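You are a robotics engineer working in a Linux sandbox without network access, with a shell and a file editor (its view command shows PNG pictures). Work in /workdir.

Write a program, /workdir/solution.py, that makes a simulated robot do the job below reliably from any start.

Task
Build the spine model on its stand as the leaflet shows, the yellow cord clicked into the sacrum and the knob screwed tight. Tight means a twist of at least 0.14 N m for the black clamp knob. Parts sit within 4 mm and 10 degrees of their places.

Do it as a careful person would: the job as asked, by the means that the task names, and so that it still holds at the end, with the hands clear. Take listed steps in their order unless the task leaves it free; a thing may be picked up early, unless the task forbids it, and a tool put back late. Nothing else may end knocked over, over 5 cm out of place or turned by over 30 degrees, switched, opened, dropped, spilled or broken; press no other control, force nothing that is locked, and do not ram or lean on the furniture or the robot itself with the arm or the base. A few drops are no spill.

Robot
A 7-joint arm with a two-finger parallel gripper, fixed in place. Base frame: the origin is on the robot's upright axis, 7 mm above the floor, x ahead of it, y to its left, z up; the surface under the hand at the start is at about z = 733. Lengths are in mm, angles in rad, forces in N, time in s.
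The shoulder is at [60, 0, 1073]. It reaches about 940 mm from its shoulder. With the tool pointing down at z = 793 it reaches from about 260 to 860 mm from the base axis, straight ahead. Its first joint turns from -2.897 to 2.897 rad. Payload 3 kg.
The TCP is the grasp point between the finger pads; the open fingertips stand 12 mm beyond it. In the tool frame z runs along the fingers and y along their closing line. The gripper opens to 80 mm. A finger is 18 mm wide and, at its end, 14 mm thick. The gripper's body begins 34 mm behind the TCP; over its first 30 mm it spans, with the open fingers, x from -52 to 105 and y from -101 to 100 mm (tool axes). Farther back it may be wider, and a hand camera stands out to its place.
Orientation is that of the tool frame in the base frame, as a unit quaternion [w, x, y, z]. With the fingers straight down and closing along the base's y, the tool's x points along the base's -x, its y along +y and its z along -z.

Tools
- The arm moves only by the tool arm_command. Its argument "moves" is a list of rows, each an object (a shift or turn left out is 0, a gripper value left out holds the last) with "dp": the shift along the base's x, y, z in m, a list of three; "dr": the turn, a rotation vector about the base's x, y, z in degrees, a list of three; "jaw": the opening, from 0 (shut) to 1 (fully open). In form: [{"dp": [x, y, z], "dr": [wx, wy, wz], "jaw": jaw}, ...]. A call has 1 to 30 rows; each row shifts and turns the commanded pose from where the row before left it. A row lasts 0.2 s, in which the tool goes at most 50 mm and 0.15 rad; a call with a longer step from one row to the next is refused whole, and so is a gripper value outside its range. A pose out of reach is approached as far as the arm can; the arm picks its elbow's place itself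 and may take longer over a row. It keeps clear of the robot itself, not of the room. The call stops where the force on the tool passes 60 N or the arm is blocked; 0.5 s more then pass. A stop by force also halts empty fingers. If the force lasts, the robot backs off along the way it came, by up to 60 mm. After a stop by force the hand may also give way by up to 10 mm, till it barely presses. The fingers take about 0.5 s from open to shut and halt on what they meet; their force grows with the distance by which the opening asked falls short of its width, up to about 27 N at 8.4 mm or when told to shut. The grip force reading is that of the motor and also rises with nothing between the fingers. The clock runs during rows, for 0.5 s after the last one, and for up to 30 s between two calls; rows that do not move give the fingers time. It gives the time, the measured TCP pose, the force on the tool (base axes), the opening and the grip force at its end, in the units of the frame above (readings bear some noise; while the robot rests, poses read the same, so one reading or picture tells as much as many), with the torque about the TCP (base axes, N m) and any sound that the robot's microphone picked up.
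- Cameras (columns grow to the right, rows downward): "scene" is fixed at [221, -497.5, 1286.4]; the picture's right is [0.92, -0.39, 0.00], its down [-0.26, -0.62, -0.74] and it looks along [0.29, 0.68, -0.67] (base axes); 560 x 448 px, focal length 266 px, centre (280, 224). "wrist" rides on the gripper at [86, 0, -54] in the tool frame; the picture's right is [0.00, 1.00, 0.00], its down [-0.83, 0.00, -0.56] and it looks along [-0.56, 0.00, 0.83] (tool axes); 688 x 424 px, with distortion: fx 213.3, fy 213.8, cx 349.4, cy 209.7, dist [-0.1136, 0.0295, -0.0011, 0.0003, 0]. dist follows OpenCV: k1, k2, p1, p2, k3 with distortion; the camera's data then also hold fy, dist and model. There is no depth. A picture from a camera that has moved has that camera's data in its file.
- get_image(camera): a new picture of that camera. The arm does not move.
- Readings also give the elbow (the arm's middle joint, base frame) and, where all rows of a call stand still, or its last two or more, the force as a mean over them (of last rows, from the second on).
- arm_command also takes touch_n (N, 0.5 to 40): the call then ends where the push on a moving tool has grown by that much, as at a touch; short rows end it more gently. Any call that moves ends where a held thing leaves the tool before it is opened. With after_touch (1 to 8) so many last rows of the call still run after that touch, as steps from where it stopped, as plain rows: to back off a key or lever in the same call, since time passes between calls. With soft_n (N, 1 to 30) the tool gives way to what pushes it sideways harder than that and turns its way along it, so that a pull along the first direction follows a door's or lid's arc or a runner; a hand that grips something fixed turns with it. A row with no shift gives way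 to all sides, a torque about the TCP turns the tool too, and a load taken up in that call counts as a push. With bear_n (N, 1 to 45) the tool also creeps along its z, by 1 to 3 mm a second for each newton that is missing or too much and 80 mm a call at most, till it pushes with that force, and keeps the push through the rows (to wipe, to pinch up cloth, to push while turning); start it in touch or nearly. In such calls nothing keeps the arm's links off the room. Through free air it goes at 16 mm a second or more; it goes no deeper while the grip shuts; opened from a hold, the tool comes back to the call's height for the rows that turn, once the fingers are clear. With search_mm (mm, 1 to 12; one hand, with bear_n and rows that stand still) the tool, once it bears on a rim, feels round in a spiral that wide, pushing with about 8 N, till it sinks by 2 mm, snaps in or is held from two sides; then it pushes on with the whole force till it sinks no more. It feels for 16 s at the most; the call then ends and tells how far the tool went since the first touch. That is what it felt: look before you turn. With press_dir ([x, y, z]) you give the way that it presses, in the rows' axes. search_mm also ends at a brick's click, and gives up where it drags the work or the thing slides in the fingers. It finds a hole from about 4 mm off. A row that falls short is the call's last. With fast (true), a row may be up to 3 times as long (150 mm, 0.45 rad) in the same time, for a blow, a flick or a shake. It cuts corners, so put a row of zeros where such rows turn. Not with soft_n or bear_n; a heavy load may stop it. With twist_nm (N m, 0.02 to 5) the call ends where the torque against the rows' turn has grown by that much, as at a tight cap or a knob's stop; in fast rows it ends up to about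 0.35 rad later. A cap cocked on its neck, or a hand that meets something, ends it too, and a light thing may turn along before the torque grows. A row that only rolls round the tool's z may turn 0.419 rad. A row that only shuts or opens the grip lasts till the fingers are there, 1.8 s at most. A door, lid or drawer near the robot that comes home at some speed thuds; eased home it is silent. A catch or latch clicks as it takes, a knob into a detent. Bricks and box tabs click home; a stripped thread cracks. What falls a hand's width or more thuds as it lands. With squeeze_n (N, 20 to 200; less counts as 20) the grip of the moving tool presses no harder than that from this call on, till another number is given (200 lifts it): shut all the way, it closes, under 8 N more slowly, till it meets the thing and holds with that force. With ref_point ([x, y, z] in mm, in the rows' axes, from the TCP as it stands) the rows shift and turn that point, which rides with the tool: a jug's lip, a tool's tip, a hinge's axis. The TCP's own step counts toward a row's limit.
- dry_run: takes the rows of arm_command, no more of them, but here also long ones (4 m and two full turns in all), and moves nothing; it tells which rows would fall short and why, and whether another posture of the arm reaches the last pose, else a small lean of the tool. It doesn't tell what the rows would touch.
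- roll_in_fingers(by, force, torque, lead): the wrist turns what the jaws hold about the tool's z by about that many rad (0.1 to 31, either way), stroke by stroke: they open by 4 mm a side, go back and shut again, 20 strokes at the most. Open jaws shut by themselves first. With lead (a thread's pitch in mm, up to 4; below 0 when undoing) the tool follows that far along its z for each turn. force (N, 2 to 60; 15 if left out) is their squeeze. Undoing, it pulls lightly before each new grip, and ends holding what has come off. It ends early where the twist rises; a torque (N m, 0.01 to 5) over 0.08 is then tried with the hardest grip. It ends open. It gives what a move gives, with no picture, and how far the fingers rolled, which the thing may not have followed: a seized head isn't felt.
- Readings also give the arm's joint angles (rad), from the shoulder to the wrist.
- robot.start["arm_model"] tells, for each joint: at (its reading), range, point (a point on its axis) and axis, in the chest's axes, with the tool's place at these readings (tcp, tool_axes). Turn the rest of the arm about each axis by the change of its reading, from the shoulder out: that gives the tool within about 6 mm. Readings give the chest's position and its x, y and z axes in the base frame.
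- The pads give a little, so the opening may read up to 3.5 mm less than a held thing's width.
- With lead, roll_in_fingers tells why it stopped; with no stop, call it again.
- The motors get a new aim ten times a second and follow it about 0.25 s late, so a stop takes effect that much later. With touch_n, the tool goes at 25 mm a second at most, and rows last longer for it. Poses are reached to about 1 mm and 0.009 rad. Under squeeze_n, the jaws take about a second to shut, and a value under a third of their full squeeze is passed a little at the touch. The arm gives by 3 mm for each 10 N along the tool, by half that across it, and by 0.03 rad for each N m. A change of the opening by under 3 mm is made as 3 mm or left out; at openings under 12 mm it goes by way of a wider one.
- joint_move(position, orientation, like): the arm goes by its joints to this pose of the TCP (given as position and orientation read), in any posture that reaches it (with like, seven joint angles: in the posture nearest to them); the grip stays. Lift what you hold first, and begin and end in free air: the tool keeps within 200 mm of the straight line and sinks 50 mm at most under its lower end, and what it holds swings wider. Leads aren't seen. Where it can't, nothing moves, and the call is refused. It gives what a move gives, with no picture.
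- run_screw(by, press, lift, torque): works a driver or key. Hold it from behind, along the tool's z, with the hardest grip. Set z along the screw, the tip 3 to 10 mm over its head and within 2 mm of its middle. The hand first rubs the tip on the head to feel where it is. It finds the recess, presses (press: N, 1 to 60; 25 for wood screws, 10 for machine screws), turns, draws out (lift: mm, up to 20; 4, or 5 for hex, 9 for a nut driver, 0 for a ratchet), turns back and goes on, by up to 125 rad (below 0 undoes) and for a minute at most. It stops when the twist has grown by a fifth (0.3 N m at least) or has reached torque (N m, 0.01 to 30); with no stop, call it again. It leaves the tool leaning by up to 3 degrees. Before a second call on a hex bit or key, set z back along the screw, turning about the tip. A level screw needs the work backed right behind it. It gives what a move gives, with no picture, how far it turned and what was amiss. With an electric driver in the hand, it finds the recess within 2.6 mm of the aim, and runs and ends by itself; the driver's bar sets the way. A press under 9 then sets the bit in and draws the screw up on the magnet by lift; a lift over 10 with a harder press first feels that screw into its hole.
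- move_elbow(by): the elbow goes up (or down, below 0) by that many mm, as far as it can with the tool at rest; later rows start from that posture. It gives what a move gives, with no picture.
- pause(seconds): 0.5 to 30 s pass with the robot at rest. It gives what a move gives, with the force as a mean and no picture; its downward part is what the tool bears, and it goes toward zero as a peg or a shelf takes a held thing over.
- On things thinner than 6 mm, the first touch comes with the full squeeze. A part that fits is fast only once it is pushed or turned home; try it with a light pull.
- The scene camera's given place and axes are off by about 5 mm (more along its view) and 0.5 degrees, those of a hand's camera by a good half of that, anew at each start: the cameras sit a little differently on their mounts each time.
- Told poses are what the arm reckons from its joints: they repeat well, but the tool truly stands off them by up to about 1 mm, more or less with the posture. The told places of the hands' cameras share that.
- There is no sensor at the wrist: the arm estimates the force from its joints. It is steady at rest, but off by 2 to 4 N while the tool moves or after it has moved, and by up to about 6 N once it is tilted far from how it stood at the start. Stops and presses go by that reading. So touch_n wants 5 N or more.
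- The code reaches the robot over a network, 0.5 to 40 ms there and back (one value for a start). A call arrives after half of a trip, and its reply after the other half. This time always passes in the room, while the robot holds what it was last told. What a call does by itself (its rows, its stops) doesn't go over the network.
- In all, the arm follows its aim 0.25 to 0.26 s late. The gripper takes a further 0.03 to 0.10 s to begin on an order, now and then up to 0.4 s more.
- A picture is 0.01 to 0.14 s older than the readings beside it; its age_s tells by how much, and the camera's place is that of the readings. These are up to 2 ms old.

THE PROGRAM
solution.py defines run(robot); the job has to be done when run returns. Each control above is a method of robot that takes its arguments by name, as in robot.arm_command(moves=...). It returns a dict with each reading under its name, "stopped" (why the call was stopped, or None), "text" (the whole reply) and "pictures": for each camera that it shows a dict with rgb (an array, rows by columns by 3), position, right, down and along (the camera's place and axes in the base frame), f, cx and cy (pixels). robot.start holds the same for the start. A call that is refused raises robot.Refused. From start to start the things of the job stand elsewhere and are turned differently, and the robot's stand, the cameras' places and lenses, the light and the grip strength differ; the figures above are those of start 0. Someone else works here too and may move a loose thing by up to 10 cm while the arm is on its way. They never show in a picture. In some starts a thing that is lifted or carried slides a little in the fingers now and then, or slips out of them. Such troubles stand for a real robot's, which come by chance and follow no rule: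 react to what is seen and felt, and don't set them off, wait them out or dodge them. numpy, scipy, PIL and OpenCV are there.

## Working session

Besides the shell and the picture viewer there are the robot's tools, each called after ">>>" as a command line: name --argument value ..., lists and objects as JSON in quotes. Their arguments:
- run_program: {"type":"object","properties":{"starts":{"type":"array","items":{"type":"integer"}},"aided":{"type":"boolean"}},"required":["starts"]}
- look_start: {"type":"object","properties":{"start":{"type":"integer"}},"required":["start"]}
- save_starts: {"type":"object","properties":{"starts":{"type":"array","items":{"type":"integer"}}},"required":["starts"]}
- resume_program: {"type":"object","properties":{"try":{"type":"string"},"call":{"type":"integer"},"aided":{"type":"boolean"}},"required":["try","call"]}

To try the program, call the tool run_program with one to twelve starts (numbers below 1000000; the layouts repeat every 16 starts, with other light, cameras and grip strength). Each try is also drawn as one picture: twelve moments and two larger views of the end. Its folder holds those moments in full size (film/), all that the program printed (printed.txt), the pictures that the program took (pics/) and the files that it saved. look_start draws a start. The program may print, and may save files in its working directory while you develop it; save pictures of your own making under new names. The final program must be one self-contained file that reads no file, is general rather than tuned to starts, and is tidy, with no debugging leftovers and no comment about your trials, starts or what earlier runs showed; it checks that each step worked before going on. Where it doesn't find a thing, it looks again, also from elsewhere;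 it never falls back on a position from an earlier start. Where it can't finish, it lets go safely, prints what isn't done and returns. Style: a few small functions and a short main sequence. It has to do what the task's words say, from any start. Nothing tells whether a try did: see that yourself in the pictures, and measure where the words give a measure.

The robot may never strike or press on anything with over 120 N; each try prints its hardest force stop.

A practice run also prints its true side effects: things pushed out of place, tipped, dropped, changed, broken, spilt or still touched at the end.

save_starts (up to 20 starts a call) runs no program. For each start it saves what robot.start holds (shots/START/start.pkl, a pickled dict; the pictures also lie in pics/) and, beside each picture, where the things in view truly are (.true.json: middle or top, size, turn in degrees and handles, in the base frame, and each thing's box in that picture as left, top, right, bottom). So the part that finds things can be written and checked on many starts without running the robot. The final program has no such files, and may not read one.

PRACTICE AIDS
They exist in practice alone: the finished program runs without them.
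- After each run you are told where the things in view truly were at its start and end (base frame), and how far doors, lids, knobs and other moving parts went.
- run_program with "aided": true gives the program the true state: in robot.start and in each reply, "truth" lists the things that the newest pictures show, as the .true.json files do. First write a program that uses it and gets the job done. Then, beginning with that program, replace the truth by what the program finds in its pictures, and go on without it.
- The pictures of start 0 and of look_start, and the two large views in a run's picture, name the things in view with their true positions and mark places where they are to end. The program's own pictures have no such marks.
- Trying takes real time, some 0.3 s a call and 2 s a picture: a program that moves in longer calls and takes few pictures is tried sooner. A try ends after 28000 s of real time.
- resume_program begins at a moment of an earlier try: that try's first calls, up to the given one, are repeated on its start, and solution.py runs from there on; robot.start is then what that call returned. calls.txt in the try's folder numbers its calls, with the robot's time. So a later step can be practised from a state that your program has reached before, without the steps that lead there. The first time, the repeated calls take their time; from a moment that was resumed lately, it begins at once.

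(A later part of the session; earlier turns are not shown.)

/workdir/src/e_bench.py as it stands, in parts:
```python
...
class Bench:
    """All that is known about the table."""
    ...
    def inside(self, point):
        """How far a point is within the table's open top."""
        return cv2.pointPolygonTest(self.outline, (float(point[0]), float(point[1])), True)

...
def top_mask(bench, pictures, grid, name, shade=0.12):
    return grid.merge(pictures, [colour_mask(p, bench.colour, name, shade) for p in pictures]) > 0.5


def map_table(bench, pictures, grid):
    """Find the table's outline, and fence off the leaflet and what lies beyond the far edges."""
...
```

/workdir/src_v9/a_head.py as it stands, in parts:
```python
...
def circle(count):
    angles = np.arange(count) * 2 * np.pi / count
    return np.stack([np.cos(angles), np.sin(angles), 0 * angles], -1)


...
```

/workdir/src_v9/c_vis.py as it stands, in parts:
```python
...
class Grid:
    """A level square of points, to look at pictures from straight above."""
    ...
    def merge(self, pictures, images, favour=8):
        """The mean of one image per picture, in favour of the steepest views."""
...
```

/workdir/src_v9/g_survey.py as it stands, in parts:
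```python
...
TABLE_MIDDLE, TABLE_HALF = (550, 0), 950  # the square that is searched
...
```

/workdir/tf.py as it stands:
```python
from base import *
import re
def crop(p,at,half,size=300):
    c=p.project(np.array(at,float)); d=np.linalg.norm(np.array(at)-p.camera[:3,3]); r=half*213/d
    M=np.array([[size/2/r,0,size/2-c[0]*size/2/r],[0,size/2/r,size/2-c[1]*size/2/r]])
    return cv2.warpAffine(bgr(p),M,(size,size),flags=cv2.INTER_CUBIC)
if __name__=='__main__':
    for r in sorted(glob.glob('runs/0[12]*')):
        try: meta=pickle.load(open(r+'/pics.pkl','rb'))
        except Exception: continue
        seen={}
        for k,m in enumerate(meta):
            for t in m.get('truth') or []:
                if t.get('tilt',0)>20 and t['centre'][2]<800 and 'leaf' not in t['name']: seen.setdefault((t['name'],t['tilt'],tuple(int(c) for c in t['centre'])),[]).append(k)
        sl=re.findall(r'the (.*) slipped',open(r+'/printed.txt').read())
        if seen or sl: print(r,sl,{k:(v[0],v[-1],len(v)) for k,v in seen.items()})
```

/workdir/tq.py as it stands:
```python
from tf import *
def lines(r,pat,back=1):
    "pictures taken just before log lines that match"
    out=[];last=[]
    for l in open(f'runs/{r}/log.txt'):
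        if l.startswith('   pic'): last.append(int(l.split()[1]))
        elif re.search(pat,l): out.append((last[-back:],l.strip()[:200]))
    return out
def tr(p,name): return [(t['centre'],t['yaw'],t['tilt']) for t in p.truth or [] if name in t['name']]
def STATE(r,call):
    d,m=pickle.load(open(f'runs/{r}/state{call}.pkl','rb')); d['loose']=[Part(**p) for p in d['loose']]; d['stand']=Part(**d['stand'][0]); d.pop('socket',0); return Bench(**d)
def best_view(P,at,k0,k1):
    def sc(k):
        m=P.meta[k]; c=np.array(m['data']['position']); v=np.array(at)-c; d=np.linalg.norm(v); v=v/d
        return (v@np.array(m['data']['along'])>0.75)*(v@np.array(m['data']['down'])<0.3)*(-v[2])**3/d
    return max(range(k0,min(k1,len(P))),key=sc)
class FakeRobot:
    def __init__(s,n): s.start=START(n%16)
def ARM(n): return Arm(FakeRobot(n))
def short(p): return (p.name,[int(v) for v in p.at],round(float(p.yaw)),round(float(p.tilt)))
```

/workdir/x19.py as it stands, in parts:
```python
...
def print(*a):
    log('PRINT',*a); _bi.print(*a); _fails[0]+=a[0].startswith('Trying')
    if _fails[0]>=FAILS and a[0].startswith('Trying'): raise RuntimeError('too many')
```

```bash
cd /workdir; cat runs/056_start5007/pics/004_wrist.json; echo; cut -c1-150 runs/056_start5007/calls.txt | head -130 | awk '{printf "%s %s %s %s| ", $1,$2,$3,$4}'; echo; sed -n 1,110p src/c_vis.py; grep -n "parts\|look_at\|PRINT" runs/057_start5007/log.txt | cut -c1-400
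```

```text
{"position": [586.9, 0.2, 1201.2], "right": [0.0013, 1.0, -0.0026], "down": [0.925, -0.0002, 0.3799], "along": [0.3799, -0.0029, -0.925], "f": 213.3, "cx": 349.4, "cy": 209.7, "fy": 213.8, "dist": [-0.1136, 0.0295, -0.0011, 0.0003, 0], "model": "radial", "age_s": 0.1}
1 1.3 s arm_command| 2 1.3 s get_image| 3 3.4 s joint_move| 4 3.4 s get_image| 5 5.5 s joint_move| 6 5.5 s get_image| 7 6.8 s joint_move| 8 6.8 s get_image| 9 9.9 s joint_move| 10 9.9 s get_image| 11 12.0 s joint_move| 12 12.0 s get_image| 13 13.3 s joint_move| 14 13.3 s get_image| 15 25.7 s arm_command| 16 25.7 s get_image| 17 28.3 s joint_move| 18 28.3 s get_image| 19 29.7 s joint_move| 20 29.7 s get_image| 21 31.0 s joint_move| 22 31.0 s get_image| 23 33.4 s joint_move| 24 33.5 s get_image| 25 35.5 s joint_move| 26 35.5 s get_image| 27 36.8 s joint_move| 28 36.8 s get_image| 29 56.4 s arm_command| 30 56.4 s get_image| 31 59.5 s joint_move| 32 59.6 s get_image| 33 60.9 s joint_move| 34 60.9 s get_image| 35 62.3 s joint_move| 36 62.3 s get_image| 37 65.5 s joint_move| 38 65.5 s get_image| 39 66.8 s joint_move| 40 66.8 s get_image| 41 68.2 s joint_move| 42 68.2 s get_image| 43 96.5 s arm_command| 44 99.8 s arm_command| 45 104.1 s arm_command| 46 104.8 s arm_command| 47 105.9 s arm_command| 48 108.2 s arm_command| 49 111.1 s joint_move| 50 113.2 s arm_command| 51 113.2 s get_image| 52 116.1 s arm_command| 53 116.1 s get_image| 54 117.5 s arm_command| 55 117.5 s get_image| 56 120.5 s arm_command| 57 120.5 s get_image| 58 122.7 s arm_command| 59 125.3 s joint_move| 60 127.5 s arm_command| 61 127.5 s get_image| 62 132.0 s arm_command| 63 135.9 s arm_command| 64 139.9 s arm_command| 65 140.6 s arm_command| 66 141.7 s arm_command| 67 144.7 s arm_command| 68 144.7 s get_image| 69 147.6 s arm_command|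 70 147.6 s get_image| 71 150.6 s arm_command| 72 150.6 s get_image| 73 153.6 s arm_command| 74 153.6 s get_image| 75 155.0 s arm_command| 76 158.8 s arm_command| 77 159.5 s arm_command| 78 160.2 s arm_command| 79 160.9 s arm_command| 80 164.0 s arm_command| 81 170.5 s arm_command| 82 173.0 s arm_command| 83 173.8 s arm_command| 84 174.5 s arm_command| 85 175.2 s arm_command| 86 175.9 s arm_command| 87 176.6 s arm_command| 88 177.3 s arm_command| 89 178.2 s arm_command| 90 180.1 s arm_command| 91 181.0 s arm_command| 92 183.5 s arm_command| 93 184.8 s arm_command| 94 188.6 s arm_command| 95 188.6 s get_image| 96 191.6 s arm_command| 97 191.6 s get_image| 98 194.6 s arm_command| 99 194.6 s get_image| 100 197.5 s arm_command| 101 197.5 s get_image| 102 198.4 s arm_command| 103 199.3 s arm_command| 104 199.3 s get_image| 105 202.1 s joint_move| 106 202.1 s get_image| 107 203.5 s joint_move| 108 203.5 s get_image| 109 205.6 s joint_move| 110 205.6 s get_image| 111 208.7 s joint_move| 112 208.7 s get_image| 113 210.0 s joint_move| 114 210.1 s get_image| 115 211.3 s joint_move| 116 211.4 s get_image| 117 221.4 s arm_command| 118 221.4 s get_image| 119 224.0 s joint_move| 120 224.0 s get_image| 121 225.4 s joint_move| 122 225.4 s get_image| 123 226.8 s joint_move| 124 226.9 s get_image| 125 229.4 s joint_move| 126 229.4 s get_image| 127 230.8 s joint_move| 128 230.8 s get_image| 129 232.3 s joint_move| 130 232.3 s get_image| 
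# ---------------------------------------------------------------- pictures

class Picture:
    """A hand camera picture in log colours: red over green, blue over green, brightness."""

    def __init__(self, data, tool, opening, mount):
        self.data, self.tool, self.mount = data, tool, mount
        axes = np.array([data["right"], data["down"], data["along"]], float).T
        self.told = pose_of(data["position"], axes)
        rgb = cv2.GaussianBlur(np.asarray(data["rgb"], np.float32), (0, 0), 0.6)
        self.grey = rgb.mean(-1)
        red, green, blue = np.log(rgb + 4).transpose(2, 0, 1)
        self.colour = np.dstack([red - green, blue - green, (red + green + blue) / 3])
        self.rgb = rgb
        self.free = np.ones_like(self.grey)  # 0 where the view is blocked
        self.hide_hand(opening)

    @property
    def camera(self):
        """The camera's pose, corrected by the error of its mount as far as it is known."""
        return self.told @ self.mount

    def hide(self, corners):
        cv2.fillConvexPoly(self.free, cv2.convexHull(self.project(corners).astype(np.int32)), 0)

    def hide_hand(self, opening):
        self.free[int(self.project(place(self.tool, [20, 0, -31]))[1]):] = 0
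        for side in (-1, 1):
            self.hide(place(self.tool, [(x, side * (opening / 2 + out), z) for x in (-13, 13)
                                        for out, z in ((-2, 15), (19, 15), (36, -15), (36, -34), (-2, -34))]))

    def without(self, posts, level):
        """A copy that leaves out upright posts (x, y, radius, top) as far as they stand over a level."""
        other = copy(self)
        other.free = self.free.copy()
        for x, y, radius, top in posts:
            if top > level + 8:
                levels = np.linspace(level, min(top, self.camera[2, 3] - 30), 6)
                other.hide(np.vstack([circle(8) * (radius + 2) + [x, y, z] for z in levels]))
        return other

    def project(self, points):
        camera, data = self.camera, self.data
        local = (np.asarray(points, float) - camera[:3, 3]) @ camera[:3, :3]
        x, y = np.moveaxis(np.clip(local[..., :2] / np.maximum(local[..., 2:], 1), -4, 4), -1, 0)
        k1, k2, p1, p2, k3 = data["dist"]
        r2 = x * x + y * y
        gain = 1 + r2 * (k1 + r2 * (k2 + r2 * k3))
        u = x * gain + 2 * p1 * x * y + p2 * (r2 + 2 * x * x)
        v = y * gain + 2 * p2 * x * y + p1 * (r2 + 2 * y * y)
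        return np.stack([data["f"] * u + data["cx"], data["fy"] * v + data["cy"]], -1)

    def rays(self, mask):
        """Directions in the room of a few hundred of a mask's pixels."""
        data, pixels = self.data, np.argwhere(mask * self.free)[:, None, ::-1] * 1.0
        if not len(pixels):
            return np.empty((0, 3))
        lens = np.array([[data["f"], 0, data["cx"]], [0, data["fy"], data["cy"]], [0, 0, 1]])
        flat = cv2.undistortPointsIter(pixels[::1 + len(pixels) // 900], lens, np.array(data["dist"]),
                                       None, None, (cv2.TERM_CRITERIA_COUNT, 30, 0))
        return unit(np.insert(flat[:, 0], 2, 1, axis=1) @ self.camera[:3, :3].T)

    def sample(self, image, points):
        """An image's values at rows of points in the room, and which of those are in view."""
        pixels = self.project(points).astype(np.float32)
        values = cv2.remap(image, pixels, None, cv2.INTER_CUBIC, borderMode=cv2.BORDER_REPLICATE)
        return values, cv2.remap(self.free, pixels, None, cv2.INTER_NEAREST) > 0


class Grid:
    """A level square of points, to look at pictures from straight above."""

    def __init__(self, centre, half, step):
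        self.step = step
        ticks = np.arange(-round(half / step), round(half / step) + 1) * step
        x, y = np.meshgrid(ticks, ticks)
        self.points = np.dstack([x, y, 0 * x]) + centre
        self.radius = np.hypot(x, y)

    def merge(self, pictures, images, favour=8):
        """The mean of one image per picture, in favour of the steepest views."""
        total, weights = 0.0, 1e-9
        for picture, image in zip(pictures, images):
            values, seen = picture.sample(image.astype(np.float32), self.points)
            weight = seen * np.abs(unit(picture.camera[:3, 3] - self.points)[..., 2]) ** favour
            total, weights = total + values * weight, weights + weight
        return total / weights

    def ring_mean(self, values, inner, outer):
        """At each point, the mean of the values between two distances from it."""
        distance = Grid(np.zeros(3), outer, self.step).radius
        ring = (distance >= inner) & (distance < outer)
        return cv2.filter2D(values, -1, ring / ring.sum())


def colour_mask(picture, table, name, shade=0.12):
    """Where a picture has the named colour; colours are judged against the table's nearby."""
    colour = (picture.colour - table).astype(np.float32)
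    bare = np.linalg.norm(cv2.blur(colour, (3, 3))[..., :2], axis=-1) < 0.085
    if name == "table":
        return bare
    nearby = cv2.blur(colour * (bare * picture.free)[..., None], (121, 121)) + UP * 1e-3 * np.median(colour[..., 2])
    red, blue, light = colour.transpose(2, 0, 1) - nearby.transpose(2, 0, 1) / (
        cv2.blur(bare * picture.free, (121, 121)) + 1e-3)
    masks = {"bone": (red > 0.12) & (red < 0.5) & (red - blue > 0.05) & (blue > -0.3) & (light > -shade),
             "grey": (blue > 0.06) & (blue - red > -0.01) & (light > -shade),
             "red": (red > 0.55) & (red + blue / 3 > 0.5),
             "yellow": (blue < -0.35) & (red > 0.12) & (red < 0.6),
             "dark": (light < np.minimum(3 * (blue - red), -0.15)) & (red + blue - light > 0.35) & (red < 0.4)}
    return masks[name]
18:parts ['cord', 'L2', 'L3', 'L4', 'T12', 'L5', 'L1', 'grey', 'grey', 'grey', 'grey', 'grey', 'red ', 'knob'] [Part(name='sacrum', at=array([640.17, 344.83, 789.83]), yaw=0.0, tilt=0.0)]
35:parts ['cord', 'L2', 'L3', 'L4', 'T12', 'L5', 'L1', 'grey', 'grey', 'grey', 'grey', 'grey', 'red ', 'knob'] [Part(name='sacrum', at=array([801.83, -91.33, 789.83]), yaw=0.0, tilt=0.0), Part(name='sacrum', at=array([637.29, 344.86, 789.83]), yaw=0.0, tilt=0.0)]
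52:parts ['cord', 'L2', 'L3', 'L4', 'T12', 'L5', 'L1', 'grey', 'grey', 'grey', 'grey', 'grey', 'red ', 'knob'] []
74:PRINT Looking again: the disc that was looked at has been moved.
92:parts ['cord', 'L2', 'L3', 'L4', 'T12', 'L5', 'L1', 'grey', 'grey', 'grey', 'grey', 'grey', 'red ', 'knob'] [Part(name='sacrum', at=array([306.73, 162.73, 788.18]), yaw=0.0, tilt=0.0), Part(name='sacrum', at=array([639.3 , 344.43, 788.18]), yaw=0.0, tilt=0.0), Part(name='vertebra', at=array([302.  , 166.82, 764.45]), yaw=0.0, tilt=0.0)]
109:parts ['cord', 'L2', 'L3', 'L4', 'T12', 'L5', 'L1', 'grey', 'grey', 'grey', 'grey', 'grey', 'red ', 'knob'] [Part(name='sacrum', at=array([306.73, 162.73, 788.18]), yaw=0.0, tilt=0.0), Part(name='vertebra', at=array([302.  , 166.82, 764.45]), yaw=0.0, tilt=0.0)]
126:parts ['cord', 'sacr', 'L2', 'L3', 'L4', 'T12', 'L5', 'L1', 'grey', 'grey', 'grey', 'grey', 'grey', 'red ', 'knob'] []
199:look_at Part(name='sacrum', at=array([315.69, 159.63, 788.51]), yaw=np.float64(77.62942990637984), tilt=0.0) Part(name='sacrum', at=array([317.88, 158.64, 788.51]), yaw=np.float64(76.35634018882644), tilt=0.0)
```

```bash
cd /workdir; cat > tg1.py <<'E'
from tq import *
P=RUN('057_start5007'); P.mount=np.eye(4)
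pics=P[0:7]
colour=np.median(pics[1].colour[30:250, 170:520].reshape(-1, 3), axis=0)
arm=ARM(15); b=Bench(colour,arm.chain.floor); g=Grid([*TABLE_MIDDLE,b.z],1300,4.0)
map_table(b,pics,g); print(b.inside([304,162]), b.z)
rgb=np.dstack([g.merge(pics,[p.rgb[...,k] for p in pics]) for k in (2,1,0)]).clip(0,255).astype(np.uint8)
bare=top_mask(b,pics,g,'table')
px=lambda p: ((np.array(p)[...,:2]-g.points[0,0,:2])/4).astype(np.int32)
im2=rgb.copy(); im2[bare]=(255,255,255)
for im in rgb,im2: cv2.polylines(im,[px(b.outline)],True,(0,0,255),1); cv2.circle(im,tuple(px([304,162]).tolist()),3,(255,0,0),1)
im=np.hstack([rgb[80:600,180:480],im2[80:600,180:480]]); cv2.imwrite('v/m.png',cv2.resize(im,None,fx=2,fy=2))
E
python3 tg1.py
```

```text
-11.661903789690601 739.8
```

View /workdir/v/m.png

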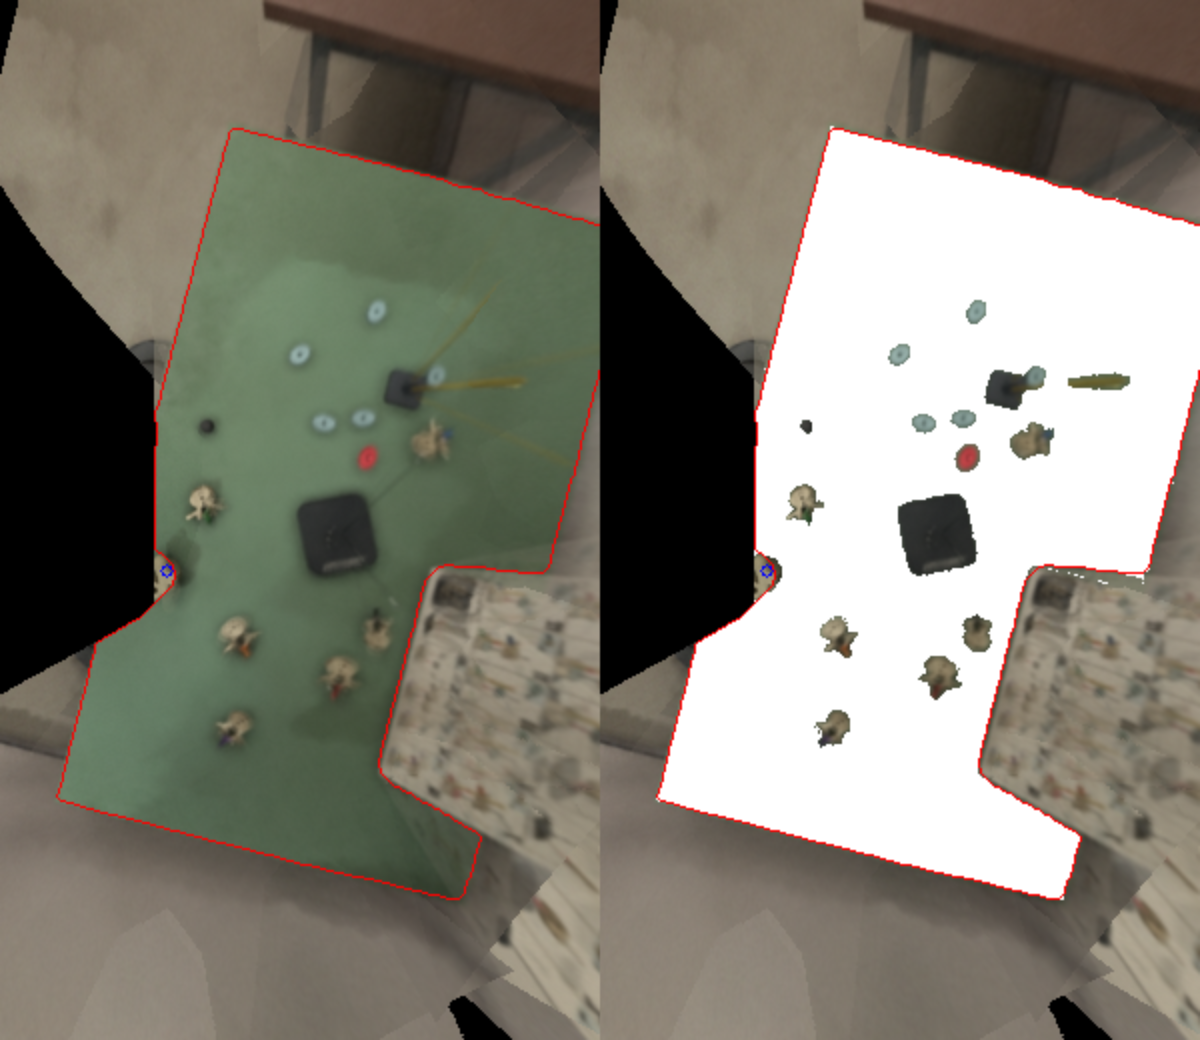

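```bash
cd /workdir; cat src/i_hold.py
```

```text
# ---------------------------------------------------------------- taking hold

PAD = 7.5           # from the TCP on to where the pads meet a part
GUIDE_LEAN = -50    # leaning this far, the hand can follow a part all the way down the rod
FLAT_LEAN = 65      # and so it can leaning this far the other way, with the camera on top
UPRIGHT_DEPTH = 28  # how far under the rod's tip an upright hand can bring a part's top
# The point between the pads in the part's frame, the hand's yaws, the width beyond the oval's
# and a cost. The first grip fits the part; the others only serve to move it on the table.
GRIPS = {"disc": [((0, 0, -3), (90,), 2, 1), ((0, 0, -3), (0,), 1, 0),
                  ((0, 0, -3), (11, -11, 80, -80, 22, -22, 70, -70), 1, 4),
                  ((0, 0, -3), (34, -34, 58, -58, 46, -46), 1, 6)],
         "vertebra": [((0, 0, -9), (90,), -1, 1), ((0, 0, -14), (90, -90), -1, 0),
                      ((0, 0, -14), (75, -75, 105, -105), -1, 3), ((0, 0, -3), (90, -90), 0, 4),
                      ((3, 13, -10), (-28, 152), 26, 6), ((-3, 13, -10), (28, -152), 26, 6),
                      ((0, 47, -10), (90, -90, 75, -75, 105, -105), -38, 8)],
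         "sacrum": [((0, 11.3, -7), (0, 180), 20, 1), ((0, 11.3, -16), (0, 180), 20, 0)],
         "cord": [((0, 0, -23), (90, 75, 105), 0, 0)],
         "knob": [((0, 0, -8.5), range(0, 360, 45), 0.6, 0)]}
LEANS = (0, 5, -5, 12, -12, 22, -22, 32, -32, 40, 45, 50, -40, 58, 66)
FITTING_LEANS = {"disc": (0, -10, 10, -20), "vertebra": (0, -12, 12, -24, 24, -36), "cord": LEANS,
                 "sacrum": (GUIDE_LEAN, -42, FLAT_LEAN, -32, 0), "knob": (0,)}
TURNS = {"disc": (0, 180), "cord": range(0, 360, 30), "knob": range(0, 360, 45)}  # that change nothing
# By a fallen part's posture: its grips, and the tilts and heights of its middle at which
# it is let go so that it settles on the next face.
FALLEN_GRIPS = {("vertebra", -180): [((0, 0, -13), (90, -90), -1, 0), ((0, 0, -23), (90, -90), 0, 4)],
                ("vertebra", 90): [((0, 12, -14), (0, 180), 23, 0)],
                ("disc", 90): [((0, 0, -5), (90, -90), 2, 0)],
                ("sacrum", -180): [((0, 11, -41), (0, 180), 19, 0)],
                ("sacrum", -90): [((0, 0, -25), (0, 180), 50, 0)],
                ("knob", -180): [((0, 0, -9), (90, -90), 0.6, 0), ((0, 0, -9), (0, 45, -45), 0.6, 0)],
                ("knob", -90): [((0, 0, -9), (90, -90), 0.6, 0), ((0, -4, -9), (0, 180), 18, 0)],
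                ("cord", -90): [((0, 0, z - 120), (90, -90), 0, abs(z) / 20) for z in (0, 45, -45, 90, -90)],
                ("cord", "leaning"): [((0, y, z - 115), (90, -90), 0, abs(z) / 20 + (4 - y) / 4)
                                      for z in (0, 35, -35, 70, -70) for y in (4, 0)]}
RIGHTING = {("vertebra", -180): [(-60, 55), (-68, 60)], ("vertebra", 90): [(45, 32)],
            ("sacrum", -180): [(-226, 38), (-134, 38)], ("sacrum", -90): [(-45, 37)],
            ("knob", -180): [(-95, 15)], ("knob", -90): [(-10, 12)],
            ("disc", 90): [(30, 14), (150, 14)], ("cord", "leaning"): [(-90, 10)]}


@dataclass
class Hold:
    """How a part is taken, and where it goes."""
    part: Part
    grip: np.ndarray    # the tool's pose in the part's frame
    width: float
    margin: float       # on either side of it, as the fingers come down
    to_part: Way
    to_goal: Way
    goal: Part = None   # the part as it is to lie, unless it goes on the stand

    def opening(self, margin):
        return min(self.width + 2 * margin, 80)

    def slack(self):
        """By how much the width may be off: little to fit a part, more to turn it over, and any just to move it."""
        return 3 if not self.goal else 80 if self.goal.tilt == self.part.tilt != 0 else 14

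    def in_tool(self, points):
        return place(np.linalg.inv(self.grip), points)


def grips_of(part):
    """The grips for a part as it lies; at a pinch, a fallen one is taken across its middle in any way."""
    if not part.tilt:
        return GRIPS[part.kind]
    middle = 0, 11 * (part.name == "sacrum"), -HEIGHT[part.kind] / 2
    anyhow = [(middle, (slant + 90, slant - 90), 8 + 2 * middle[1], 8 + abs(slant) / 10)
              for slant in range(-80, 81, 20)]
    return FALLEN_GRIPS.get(part.posture, []) + anyhow * (part.name != "cord")


def grip_at(point, yaw, lean):
    return hand_pose(point, yaw, lean) @ upright(UP * -PAD, 0)


def leaned(pose, degrees):
    """The tool's pose once it has leaned over about the point between the pads."""
    return pose @ pose_of(UP * PAD, turn("y", degrees)) @ upright(UP * -PAD, 0)


def lean_of(pose):
    return np.degrees(np.arctan2(pose[2, 0], -pose[2, 2]))


def too_low_by(bench, pose):
    """How far the fingertips, the hand's body, the camera or the cable's plug are too near the table."""
    corners = [(9, 0, 12), (-9, 0, 12), (0, 100, -34), (0, -100, -34), (102, 0, -57), (-53, 0, -45)]
    return max(bench.z + 2.5 - place(pose, corners)[:, 2].min(), 0)


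def load_of(bench, part, grip):
    balls = np.array(BODY[part.kind]) * bench.scale
    return np.column_stack([place(np.linalg.inv(grip), balls[:, :3]), balls[:, 3]]).tolist()


def entry_pose(bench, name):
    """A part's pose where its lower end just meets the rod, or the cord's its socket."""
    return upright((bench.socket if name == "cord" else bench.tip) + UP * bench.length(name), bench.stand.yaw)


def paths_to_seat(bench, name, grip):
    """The tool's poses from where it lets a part go up to over the rod, the deepest path first."""
    entry, length = entry_pose(bench, name) @ grip, bench.length(name)
    above = [entry, shifted(entry, UP * 22)]
    if name in ("cord", "knob"):
        return [[shifted(entry, UP * -bench.scale * (SOCKET_DEPTH if name == "cord" else 8)), *above]]
    depth = bench.tip[2] - bench.stack_top()
    top = shifted(entry, UP * -min(length + UPRIGHT_DEPTH + grip[2, 3] - 4.5, depth))
    if depth - length - UPRIGHT_DEPTH < 30:
        return [[top, *above]]
    lean = GUIDE_LEAN - lean_of(top) if lean_of(top) < FLAT_LEAN - 1 else 0
    seat = entry[2, 3] - depth + 5  # pressed home, it would turn the part under it
    return [[*(shifted(leaned(top, lean), UP * z) for z in np.linspace(seat + gap - top[2, 3], 0, 5)),
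             leaned(top, lean - 3 * (lean < -1)), leaned(top, lean * 0.75), leaned(top, lean / 2), top, *above]
            for gap in (0, 12, 30, 55, 85, 125) if seat + gap < top[2, 3]] + [[top, *above]]


def times_tried(bench, grasp):
    return sum(np.linalg.norm((grasp - old)[:3, 3]) < 15 and abs(grasp[:3, 1] @ old[:3, 1]) > 0.98
               for old in bench.tried)


def lifts_of(bench, part):
    """The shifts by which a part comes free: straight up, and then out from under the model's arches."""
    too_near = max(25 - gap_between(bench.posts_of(part), bench.model_posts()), 0)
    return 0 * UP, UP * 30, UP * 60 + too_near * unit((bench.middle(part) - bench.tip) * [1, 1, 0])


def plan_hold(arm, bench, part, goals, grips, leans, spins, posts):
    """The best hold that can be taken at the part and brought to a goal, or None.

    goals gives, for a grip, the tool's paths down to the goal in order of preference."""
    best, least, scale, ways, lifts = None, np.inf, bench.scale, {}, lifts_of(bench, part)

    def way(poses, opening, load):
        key = (np.round(poses[0], 2) + 0.0).tobytes(), round(lean_of(poses[-1])), round(opening)
        if key not in ways:
            ways[key] = way_to(arm.chain, bench, poses, posts, min(opening, 80), load)
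        return ways[key]

    for margin, lean, (point, yaws, extra, base) in product((12, 4), leans, grips):
        base += min(abs(lean - leans[0]) / 6, leans.index(lean) * 1.5)
        for yaw, spin in product(yaws, spins if margin == 12 or not best or best.margin < 12 else ()):
            frame = part.pose @ upright(0 * UP, spin)
            grasp = grip_at(place(frame, np.multiply(point, scale)), part.yaw + yaw + spin * (not part.tilt), lean)
            if too_low_by(bench, grasp) > 6 or best and base + best.to_goal.cost > least - 0.3:
                continue
            grasp = shifted(grasp, UP * too_low_by(bench, grasp))
            grip = np.linalg.inv(frame) @ grasp
            width = (2 * np.hypot(*grip[:2, 1] * OVAL[part.name]) + extra) * scale
            fouls_hand = part.name == "cord" and part.tilt and abs(grip[2, 2]) > 0.4
            load, paths = load_of(bench, part, grip), [] if fouls_hand else goals(grip)
            to_part = paths and way([shifted(grasp, lift) for lift in lifts], width + 2 * margin, load)
            for rank, path in enumerate(paths if to_part else []):
                cost = base + to_part.cost + 2 * rank + 6 * times_tried(bench, grasp)
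                to_goal = cost < least and way(path, width + 12, load)
                if to_goal and cost + to_goal.cost < least:
                    best, least = Hold(part, grip, width, margin, to_part, to_goal), cost + to_goal.cost
    return best


def plan_fitting(arm, bench, part, posts):
    """A hold that brings a part to the stand, or None; only the cord may lie for that."""
    if part.tilt and part.posture != ("cord", -90):
        return None
    return plan_hold(arm, bench, part, lambda grip: paths_to_seat(bench, part.name, grip), grips_of(part)[:1],
                     FITTING_LEANS[part.kind], TURNS.get(part.kind, (0,)), posts)


def free_spots(arm, bench, posts, near, count=3):
    """A few places on the table within easy reach, the roomiest first."""
    spots = [np.append(arm.chain.shoulder[:2], bench.z) + turn("z", azimuth) @ [radius, 0, 0]
             for radius in range(400, 676, 25) for azimuth in range(-80, 81, 3)]

    def room(spot):
        gaps = np.hypot(*(posts[:, :2] - spot[:2]).T) - posts[:, 2] - 70 * (posts[:, 3] > bench.z + 70)
        return min(gaps.min(), bench.inside(spot) - 20, 90) - apart(spot, near) / 40

    chosen = []
    for spot in sorted(spots, key=room, reverse=True):
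        if all(apart(spot, other) > 70 for other in chosen) and (not chosen or room(spot) > 55):
            chosen.append(spot)
    return chosen[:count]


def plan_move(arm, bench, part, goal, grips, leans, posts):
    """A hold that sets a part down elsewhere on the table, or None.

    A hand that is tilted sideways backs away level, so that its upper finger tips the part over."""
    def paths(grip):
        pose = goal.pose @ grip
        short, back = too_low_by(bench, pose), pose[:3, 1] * pose[2, 1] * [-90, -90, 0]
        return [] if short > 8 else [[shifted(pose, UP * short + by) for by in (back, 0, UP * 30, UP * 60)]]

    if gap_between(bench.posts_of(goal), posts) < 10:
        return None
    hold = plan_hold(arm, bench, part, paths, grips, leans, (0,) if part.tilt else TURNS.get(part.kind, (0,)), posts)
    return hold and replace(hold, goal=goal)


def plan_fetching(arm, bench, part, posts):
    """A hold that brings a part, as it lies, to a free place where it can be dealt with; or None."""
    if part.posture in (("cord", 0), ("cord", "leaning")):
        return None
    under = bench.ground(bench.middle(part))
    for spot, spin in product(free_spots(arm, bench, posts, part.at), (0, 90, -90, 180)):
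        goal = Part(part.name, place(upright(spot, spin), part.at - under), part.yaw + spin, part.tilt)
        if part.tilt % 90 or plan_fitting(arm, bench, goal, posts) or plan_righting(arm, bench, goal, posts):
            hold = plan_move(arm, bench, part, goal, grips_of(part), LEANS, posts)
            if hold:
                return hold
    return None


def plan_righting(arm, bench, part, posts):
    """A hold that turns a fallen part onto its next face, the hand leaning one way and then the other."""
    for tilt, height in RIGHTING.get(part.posture, []):
        grips = [grip for grip in grips_of(part) if grip[1] == grips_of(part)[0][1]]
        swing = abs(tilt - part.tilt) if 90 in grips[0][1] else 0  # else the hand tilts sideways
        leans = sorted(range(-75, 76, 5), key=lambda lean: abs(2 * abs(lean) - swing))[:24 if swing else 3]
        spots = free_spots(arm, bench, posts, part.at, 8 if part.name == "cord" else 3)
        for spot, yaw in product(spots, (90, -90, 0, 180)):
            goal = bench.centred(part.name, spot + UP * height * bench.scale,
                                 bearing(spot - arm.chain.shoulder) + yaw, tilt)
            hold = plan_move(arm, bench, part, goal, grips, leans, posts)
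            if hold:
                return hold
    return None


def plan_next(arm, bench, part):
    """What to do with a part: fit it, right it, fetch it, or at least clear a neighbour away."""
    plans = [plan_fitting, plan_righting, plan_fetching]
    failures = sum(apart(old[:3, 3], bench.middle(part)) < 25 for old in bench.tried)
    if failures % 2 or bench.tried and bench.propped(part):
        plans.reverse()
    for plan in plans:
        hold = plan(arm, bench, part, bench.posts(without=part))
        if hold:
            return hold
    for other in bench.loose:
        if other is not part and gap_between(bench.posts_of(other), bench.posts_of(part)) < 40:
            hold = look_at(arm, bench, other) and plan_fetching(arm, bench, other, bench.posts(without=other))
            if hold:
                return hold
    raise Trouble(f"the {part.name} is out of reach")


def pick_up(arm, bench, hold):
    """Take a part and, if it is as wide as it should be, lift it clear of its neighbours."""
    part, (grasp, near, above, _) = hold.part, hold.to_part.poses
    arm.jaws(hold.opening(hold.margin))
    travel(arm, bench, hold.to_part)
    bench.tried.append(grasp)
    if not still_there(bench, arm.picture(), part, exactly=not hold.goal and not part.tilt):
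        raise Trouble(f"the {part.name} has been moved")
    arm.settle(near, within=0.8)
    if not arm.line(shifted(grasp, UP), 4, touch_n=10):
        arm.line(above, 15)
        raise Trouble(f"the fingers met something beside the {part.name}")
    arm.settle(grasp)
    pose = grasp @ np.linalg.inv(hold.grip)
    arm.jaws(0)
    slip = (np.linalg.inv(grasp) @ arm.pose)[1, 3]
    hold.grip = np.linalg.inv(pose) @ shifted(arm.pose, -slip * arm.pose[:3, 1])
    log('grip', part.name, arm.opening, hold.width, hold.grip[:3, 3], round(lean_of(grasp)))
    if abs(arm.opening + 1 - hold.width) > hold.slack() or arm.opening < 3:
        arm.jaws(hold.opening(hold.margin))
        arm.line(above, 15)
        raise Trouble(f"the fingers did not close on the {part.name}")
    hold.width = arm.opening; arm.picture()
    bench.loose.remove(part)
    if part.posture == ("cord", 0):
        bench.fixed.extend(bench.posts_of(part)[1:])
    arm.load = load_of(bench, part, hold.grip)
    if not all(arm.shift((end - start)[:3, 3], 12) for start, end in ((grasp, near), (near, above))):
        raise Trouble(f"the {part.name} did not come up")


def check_grip(arm, hold, slack=6.0):
    if arm.opening < min(2.5 * ROD_RADIUS, hold.width - 2):  # shut, or shut on the rod
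        arm.load = []
        raise Trouble(f"the {hold.part.name} slipped out of the fingers")
    if arm.opening < hold.width - slack and not hold.goal:
        raise Trouble(f"the {hold.part.name} has shifted in the fingers")


def still_there(bench, picture, part, exactly):
    """Check a part's place by its outline or, where that does not show, by its colour."""
    if not exactly or not views_of([picture], part.at, 0, 0.3):
        return shows(bench, [picture], part, roughly=True)
    if part.name == "cord":
        model, values = pole_model(CORD_RADIUS * bench.scale, np.arange(16, 170, 5.0)), [*part.at, 0, 0]
    else:
        model, values = oval_model(part.name), [*part.at, part.yaw, bench.scale]
    values, share = fit_outline([picture], model, values, [0, 1], (2, 1))
    log('still', part.name, values[:3] - part.at, share)
    return share > 0.2 and apart(values, part.at) < 4.5


def let_go(arm, hold):
    arm.jaws(hold.opening(6))
    arm.load = []


def put_down(arm, bench, hold):
    """Set the held part on the table at its goal."""
    way, goal = hold.to_goal, hold.goal
    check_grip(arm, hold)
    travel(arm, bench, way)
    arm.settle(way.poses[-2], within=0.8)
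    arm.line(shifted(way.poses[-4], UP * -2), 2.5, touch_n=8)
    check_grip(arm, hold)
    log('down', goal); arm.picture()
    let_go(arm, hold)
    arm.shift(way.poses[0][:3, 3] - way.poses[-4][:3, 3], 3, touch_n=15)
    arm.shift(UP * 60, 15)
    bench.loose.append(goal)


def put_back(arm, bench, hold):
    """Return the held part to where it was taken, or else set it on whatever is under it."""
    try:
        put_down(arm, bench, replace(hold, to_goal=hold.to_part, goal=hold.part))
    finally:
        if arm.load:
            arm.shift(UP * (bench.z - arm.pose[2, 3]), 5, touch_n=8)
            let_go(arm, hold)
            arm.shift(UP * 60, 15)
```

```bash
cd /workdir; head -n -58 src/j_fit.py
```

```text
# ---------------------------------------------------------------- building

STROKE = 270        # the wrist's turn with one grip on the knob
FREE_STROKES = 5    # that the knob surely makes before it seats
FIRM_PUSH, LIGHT_PUSH = 10, 7  # how far the hand is told to go down on the knob; it gives about 2 N a mm
# Mean twists (N m) over so many rough readings that show the knob to be past 0.14 N m.
TIGHT = ((3, 0.28), (12, 0.17))


def feed(arm, bench, hold, level, step=2.0, push=10, slack=3.0):
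    """Lower the hand to a level; where the held part catches, try a little to each side in turn."""
    goal = shifted(arm.pose, UP * (level - arm.pose[2, 3]))
    mouth = hold.in_tool(UP * -bench.length(hold.part.name))
    axis, twists = place(goal, mouth), (0,) if hold.part.kind in TURNS else (3, -3, 0)
    for offset, twist in zip([*circle(6) * 0.9, *circle(12) * 1.9, *circle(15) * 3, 0], cycle(twists)):
        arm.shift(UP * (goal[2, 3] - arm.pose[2, 3]), step, touch_n=push)
        short = arm.pose[2, 3] - goal[2, 3]
        log('feed', hold.part.name, round(short, 1), arm.reply['force'], bool(arm.reply['stopped']))
        check_grip(arm, hold)
        if short < slack:
            return
        arm.shift(UP * 3)
        arm.settle(upright(axis + offset + UP * (short + 3), twist) @ shifted(goal, -axis), mouth, rounds=2)
    raise Trouble(f"the {hold.part.name} did not go on")


def lean_to(arm, lean):
    """Lean the hand while the rod keeps the part upright, so that it turns between the pads."""
    angle = lean - lean_of(arm.pose)
    count = 1 + int(abs(angle) / 3)
    arm.send([{"dr": (arm.pose[:3, 1] * angle / count).tolist()}] * count,
             ref_point=(arm.pose[:3, 2] * PAD).tolist())


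def thread(arm, bench, hold):
    """Put a part over the rod and guide it down to its seat."""
    seat, top = hold.to_goal.poses[0], hold.to_goal.poses[-4]
    feed(arm, bench, hold, top[2, 3])
    if seat is not top:
        if lean_of(top) > lean_of(seat) + 1:
            lean_to(arm, GUIDE_LEAN - 3)
            lean_to(arm, GUIDE_LEAN)    # coming back frees the part, which has cocked on the rod
        steps, ok = arm.chain.follow(arm.joints[None], np.array([hold.to_goal.poses[4::-1]]))
        log('model', ok, steps[0, -1], arm.chain.clearance(steps[0], bench.posts(), []).min())
        feed(arm, bench, hold, seat[2, 3], 5, 16, 5)
        log('real ', ok, arm.joints, 'gap', round(place(arm.pose, UP * PAD)[2] - place(hold.grip, UP * PAD)[2] - bench.height(hold.part.name) - bench.stack_top(), 1))
    let_go(arm, hold)


def clicked(arm):
    return "snap" in arm.sounds or "click" in arm.sounds


def push_home(arm):
    """Push the held cord down till it is heard to click."""
    lowest = arm.pose[2, 3] - 26
    while not clicked(arm):
        if arm.reply["force"][2] > 50 or arm.pose[2, 3] < lowest:
            raise Trouble("the cord did not click in")
        arm.shift(UP * -3, 1)


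def plug_cord(arm, bench, hold):
    level, arm.sounds = hold.to_goal.poses[0][2, 3], ""
    feed(arm, bench, hold, arm.pose[2, 3] - 15, 1.5, 8, 5)
    arm.shift(UP * (level + 4 - arm.pose[2, 3]), 2, touch_n=15)
    if hold.part.tilt:  # off the table it could only be taken by the very fingertips
        arm.jaws(hold.opening(4))
        arm.shift(unit(arm.pose[:3, 2] * [1, 1, 0]) * 7, 2)
        arm.jaws(0)
    push_home(arm)
    let_go(arm, hold)


def stand_turned_by(arm, bench):
    """Note the stand's yaw; returns how far it has turned clockwise since the last look."""
    before, (plate, share) = bench.stand.yaw, plate_seen(bench, [arm.picture()], -2)
    bench.stand.yaw = plate[3] if share > 0.3 else before
    return before - bench.stand.yaw


def twist_step(arm, bench, idle):
    """Turn the knob a little and return the twist; a stop, a turning stand or skidding fingers show a high one."""
    level, stopped = arm.pose[2, 3], not arm.roll(10, 2.6, twist_nm=0.35)
    turned, skidded, twist = stand_turned_by(arm, bench), arm.pose[2, 3] < level - 0.65, arm.reply["moment"][2]
    log('tighten', int(stopped), int(skidded), round(twist - idle, 2), round(bench.stand.yaw, 1), round(arm.pose[2, 3] - bench.seat("knob").at[2], 1), arm.reply['force'], knob_truth())
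    if stopped or turned > 4:
        return idle + max(turned / 10, 0.4)
    return max(twist, idle + 0.32) if skidded else twist


def tighten(arm, bench, twists):
    """Turn the knob on by a stroke in small steps; tells whether it came tight."""
    for _ in range(STROKE // 10):
        idle = np.median(twists)
        twists.append(twist_step(arm, bench, idle))
        if any(np.mean(twists[-count:]) > idle + twist for count, twist in TIGHT):
            return True
        if arm.pose[2, 3] < bench.seat("knob").at[2] - 2.5:  # the fingertips are nearing the top bone
            break
        if arm.reply["stopped"]:  # which has also ended the push
            arm.shift(UP * -LIGHT_PUSH, 2.6)
    return False


def screw_down(arm, bench, free_strokes):
    """Run the knob down its thread stroke by stroke, bearing on it to keep the stand in place."""
    width, grasp = 2 * OVAL["knob"][0] * bench.scale, bench.seat("knob").at + UP * 3
    push, twists = FIRM_PUSH if free_strokes else LIGHT_PUSH, []
    for stroke in range(18):
        arm.shift(UP * (grasp[2] + 9 - arm.pose[2, 3]))
        arm.roll(np.degrees(arm.chain.low[6] + 0.35 - arm.joints[6]))
        arm.settle(hand_pose(grasp, bearing(arm.pose[:3, 1]) - 90))
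        arm.jaws(0)
        if arm.opening < width - 6:
            raise Trouble("the knob is not on the rod")
        rest = arm.reply
        arm.shift(UP * -push, 2.6)
        twists += [rest["moment"][2], arm.reply["moment"][2]]
        if stroke < free_strokes:
            arm.roll(STROKE)
        log('stroke', stroke, push, round(arm.pose[2, 3] - bench.seat("knob").at[2], 1), arm.reply['force'], arm.picture() and knob_truth())
        tight = stroke >= free_strokes and tighten(arm, bench, twists)
        if arm.pose[2, 3] < rest["position"][2] - 2.5:  # the pads do not hold so much
            push = LIGHT_PUSH
        arm.shift(UP * np.clip((arm.reply["force"][2] - rest["force"][2]) / 2.6, 0, FIRM_PUSH), 2.6)
        arm.jaws(width + 12)
        if tight:
            return
    raise Trouble("the knob did not come tight")


def screw_knob(arm, bench, hold):
    feed(arm, bench, hold, hold.to_goal.poses[0][2, 3], 1.5, 8, 5.5)
    let_go(arm, hold)
    screw_down(arm, bench, FREE_STROKES)


def draw_back(arm, hold):
    """Take the hand off the stand the way it came, with the part if that is still held."""
    top, above = hold.to_goal.poses[-4], hold.to_goal.poses[-2]
    if not arm.load:
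        arm.jaws(hold.opening(6))
    if abs(lean_of(arm.pose) - lean_of(top)) > 4:
        arm.shift(UP * (leaned(top, lean_of(arm.pose) - lean_of(top))[2, 3] - arm.pose[2, 3]), 5 if arm.load else 25)
        lean_to(arm, lean_of(top))
    arm.shift(UP * (above[2, 3] - arm.pose[2, 3]), 5 if arm.load else 20)


def put_on(arm, bench, hold):
    """Bring the held part to the stand and fit it."""
    name = hold.part.name
    travel(arm, bench, hold.to_goal)
    check_grip(arm, hold, 1.2)
    if abs(lean_of(arm.pose)) < 30:  # else the camera looks past the plate
        plate, share = plate_seen(bench, [arm.picture()])
        if share < 0.25 or apart(plate, bench.tip) > 15:
            raise Trouble("the stand has been moved")
    try:
        arm.settle(shifted(entry_pose(bench, name) @ hold.grip, UP * 5), hold.in_tool(UP * -bench.length(name)))
        {"cord": plug_cord, "knob": screw_knob}.get(name, thread)(arm, bench, hold)
        log('seated', name); arm.picture()
    finally:
        draw_back(arm, hold)


def fit(arm, bench, name):
    """Put a part on the stand; one that lies badly for that is first laid better."""
    for _ in range(6):
        hold = plan_next(arm, bench, find(arm, bench, name))
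        try:
            pick_up(arm, bench, hold)
            if not hold.goal:
                return put_on(arm, bench, hold)
            put_down(arm, bench, hold)
            bench.tried = []
        finally:
            if arm.load:
                put_back(arm, bench, hold)
    raise Trouble(f"the {name} does not come to lie well")


# ---------------------------------------------------------------- checking and correcting

def way_down(arm, bench, grasps, opening):
    """The way down along the rod to the first of these grasps that is in reach, or None.

    Over the rod, where its reach is shortest, the hand leans less."""
    for grasp in grasps:
        poses = [shifted(grasp, UP * up) for up in np.linspace(0, max(bench.tip[2] - 15 - grasp[2, 3], 0), 6)]
        above = leaned(shifted(poses[-1], UP * 60), -0.4 * lean_of(grasp))
        way = way_to(arm.chain, bench, [*poses, above], bench.posts(), opening)
        if way:
            return way
    return None


@contextmanager
def reaching_down(arm, bench, way, opening):
    """Feel down a way with open fingers; when the work there is done, open them and rise again."""
    if not way:
        raise Trouble("the hand does not get at the stand")
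    grasp, *_, top, above, _ = way.poses
    arm.jaws(opening)
    travel(arm, bench, way)
    arm.settle(above, within=0.8)
    try:
        if not all(arm.line(pose, 5, touch_n=12) for pose in (top, grasp)):
            raise Trouble("the hand met something on its way down")
        arm.settle(grasp)
        yield
    finally:
        arm.jaws(opening)
        arm.shift(UP * (top[2, 3] - arm.pose[2, 3]), 20)
        arm.line(arm.pose @ np.linalg.inv(top) @ above, 20)


def straighten(arm, bench, part, askew):
    """Lift the top disc or vertebra a little and turn it back, as far as the hand gets round the rod."""
    def grasp(yaw, lean):
        return part.pose @ grip_at(UP * (0.8 if part.kind == "disc" else -9), yaw, lean)

    opening = 2 * OVAL[part.name][0] * bench.scale + 16
    slants = np.array([0, 10, -10, 20, -20] + [32, -32, 45, -45] * (part.kind == "disc"))
    for angle in np.clip(askew, [-50, -20], [50, 20]):
        way = way_down(arm, bench, (
            grasp(side + yaw, lean) for yaw in (angle / 2, *angle + slants, 0)
            for side, lean in ((90, 0), *((90, GUIDE_LEAN + more) for more in (-8, 0, 4)), (-90, FLAT_LEAN))
            if way_down(arm, bench, [grasp(side + yaw - angle, lean)], opening)), opening)
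        if way:
            break
    with reaching_down(arm, bench, way, opening):
        arm.jaws(0)
        arm.shift(UP * 3)
        arm.line(upright(bench.tip, -angle) @ shifted(arm.pose, -bench.tip), 3, 0.03)


def askew_by(bench, pictures, part):
    """How far the top disc or vertebra is turned from its place; a disc stands out only by its tint."""
    for picture in pictures if part.kind == "disc" else ():
        red, green, blue = bench.balanced(picture)
        tint = blue - np.maximum(red, green) if part.name == "grey disc" else red - 1.3 * green
        full = np.percentile(picture.sample(tint, [part.at + circle(24) * 10])[0], 75)
        picture.rgb = np.dstack([np.clip(tint / max(full, 1), 0, 0.8) * 60] * 3)
    model = oval_model(part.name, 8 * (part.kind == "disc"))
    values = best_fit(pictures, model, ([*part.at, part.yaw + yaw, bench.scale] for yaw in range(-90, 90, 5)))
    values, share = fit_outline(pictures, model, values, [0, 1, 3, 4], (2, 1, 1))
    log('askew', part.name, round(values[3] - part.yaw, 1), round(share, 2), values[:2] - part.at[:2])
    return values[3] - part.yaw if share > 0.3 else 0


def find_socket(bench, pictures):
    guess = place(bench.stand.pose, np.array([0, CORD_OFFSET, HEIGHT["sacrum"]]) * bench.scale)
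    holes = [find_hole(picture, guess, 4, 5.6 * bench.scale) for picture in pictures]
    log('socket', guess, holes)
    return np.mean([hole for hole in holes if hole is not None] or [guess], 0)


def inspect(arm, bench, name):
    """Whether a part is seen in its place on the stand; one that sits askew is turned straight."""
    for allowed in (5, 6, 7, 8, 9, 180):
        log('inspect', name)
        views = check_stand(arm, bench)
        part = bench.seat(name)
        pictures = [view.without(bench.model_posts(), part.at[2]) for view in views]
        if not shows(bench, pictures, part):
            return False
        if name == "sacrum":
            bench.socket_offset = place(np.linalg.inv(bench.stand.pose), find_socket(bench, views))
        askew = askew_by(bench, pictures, part) if part.kind in ("disc", "vertebra") else 0
        if abs(askew) < allowed:
            break
        try:
            straighten(arm, bench, part, askew)
        except Trouble as trouble:
            print(f"The {name} was not straightened: {trouble}.")
    if abs(askew) > 10:
        print(f"Not done: the {name} sits {abs(askew):.0f} degrees askew.")
    return True


def fasten(arm, bench, name):
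    """Finish with a cord or a knob that has been left in its place but may not be fast."""
    top, azimuth = bench.seat(name).at, bearing(bench.tip - arm.chain.shoulder)
    if name == "knob":
        grasps = (hand_pose(top + UP * 12, azimuth + yaw) for yaw in (0, 90, -90))
        with reaching_down(arm, bench, way_down(arm, bench, grasps, 42), 42):
            screw_down(arm, bench, 0)
    elif name == "cord" and not clicked(arm):
        grasps = (grip_at(top - UP * 15, bench.stand.yaw + yaw, lean) for lean in LEANS for yaw in (90, -90))
        with reaching_down(arm, bench, way_down(arm, bench, grasps, 60), 60):
            arm.jaws(0)
```

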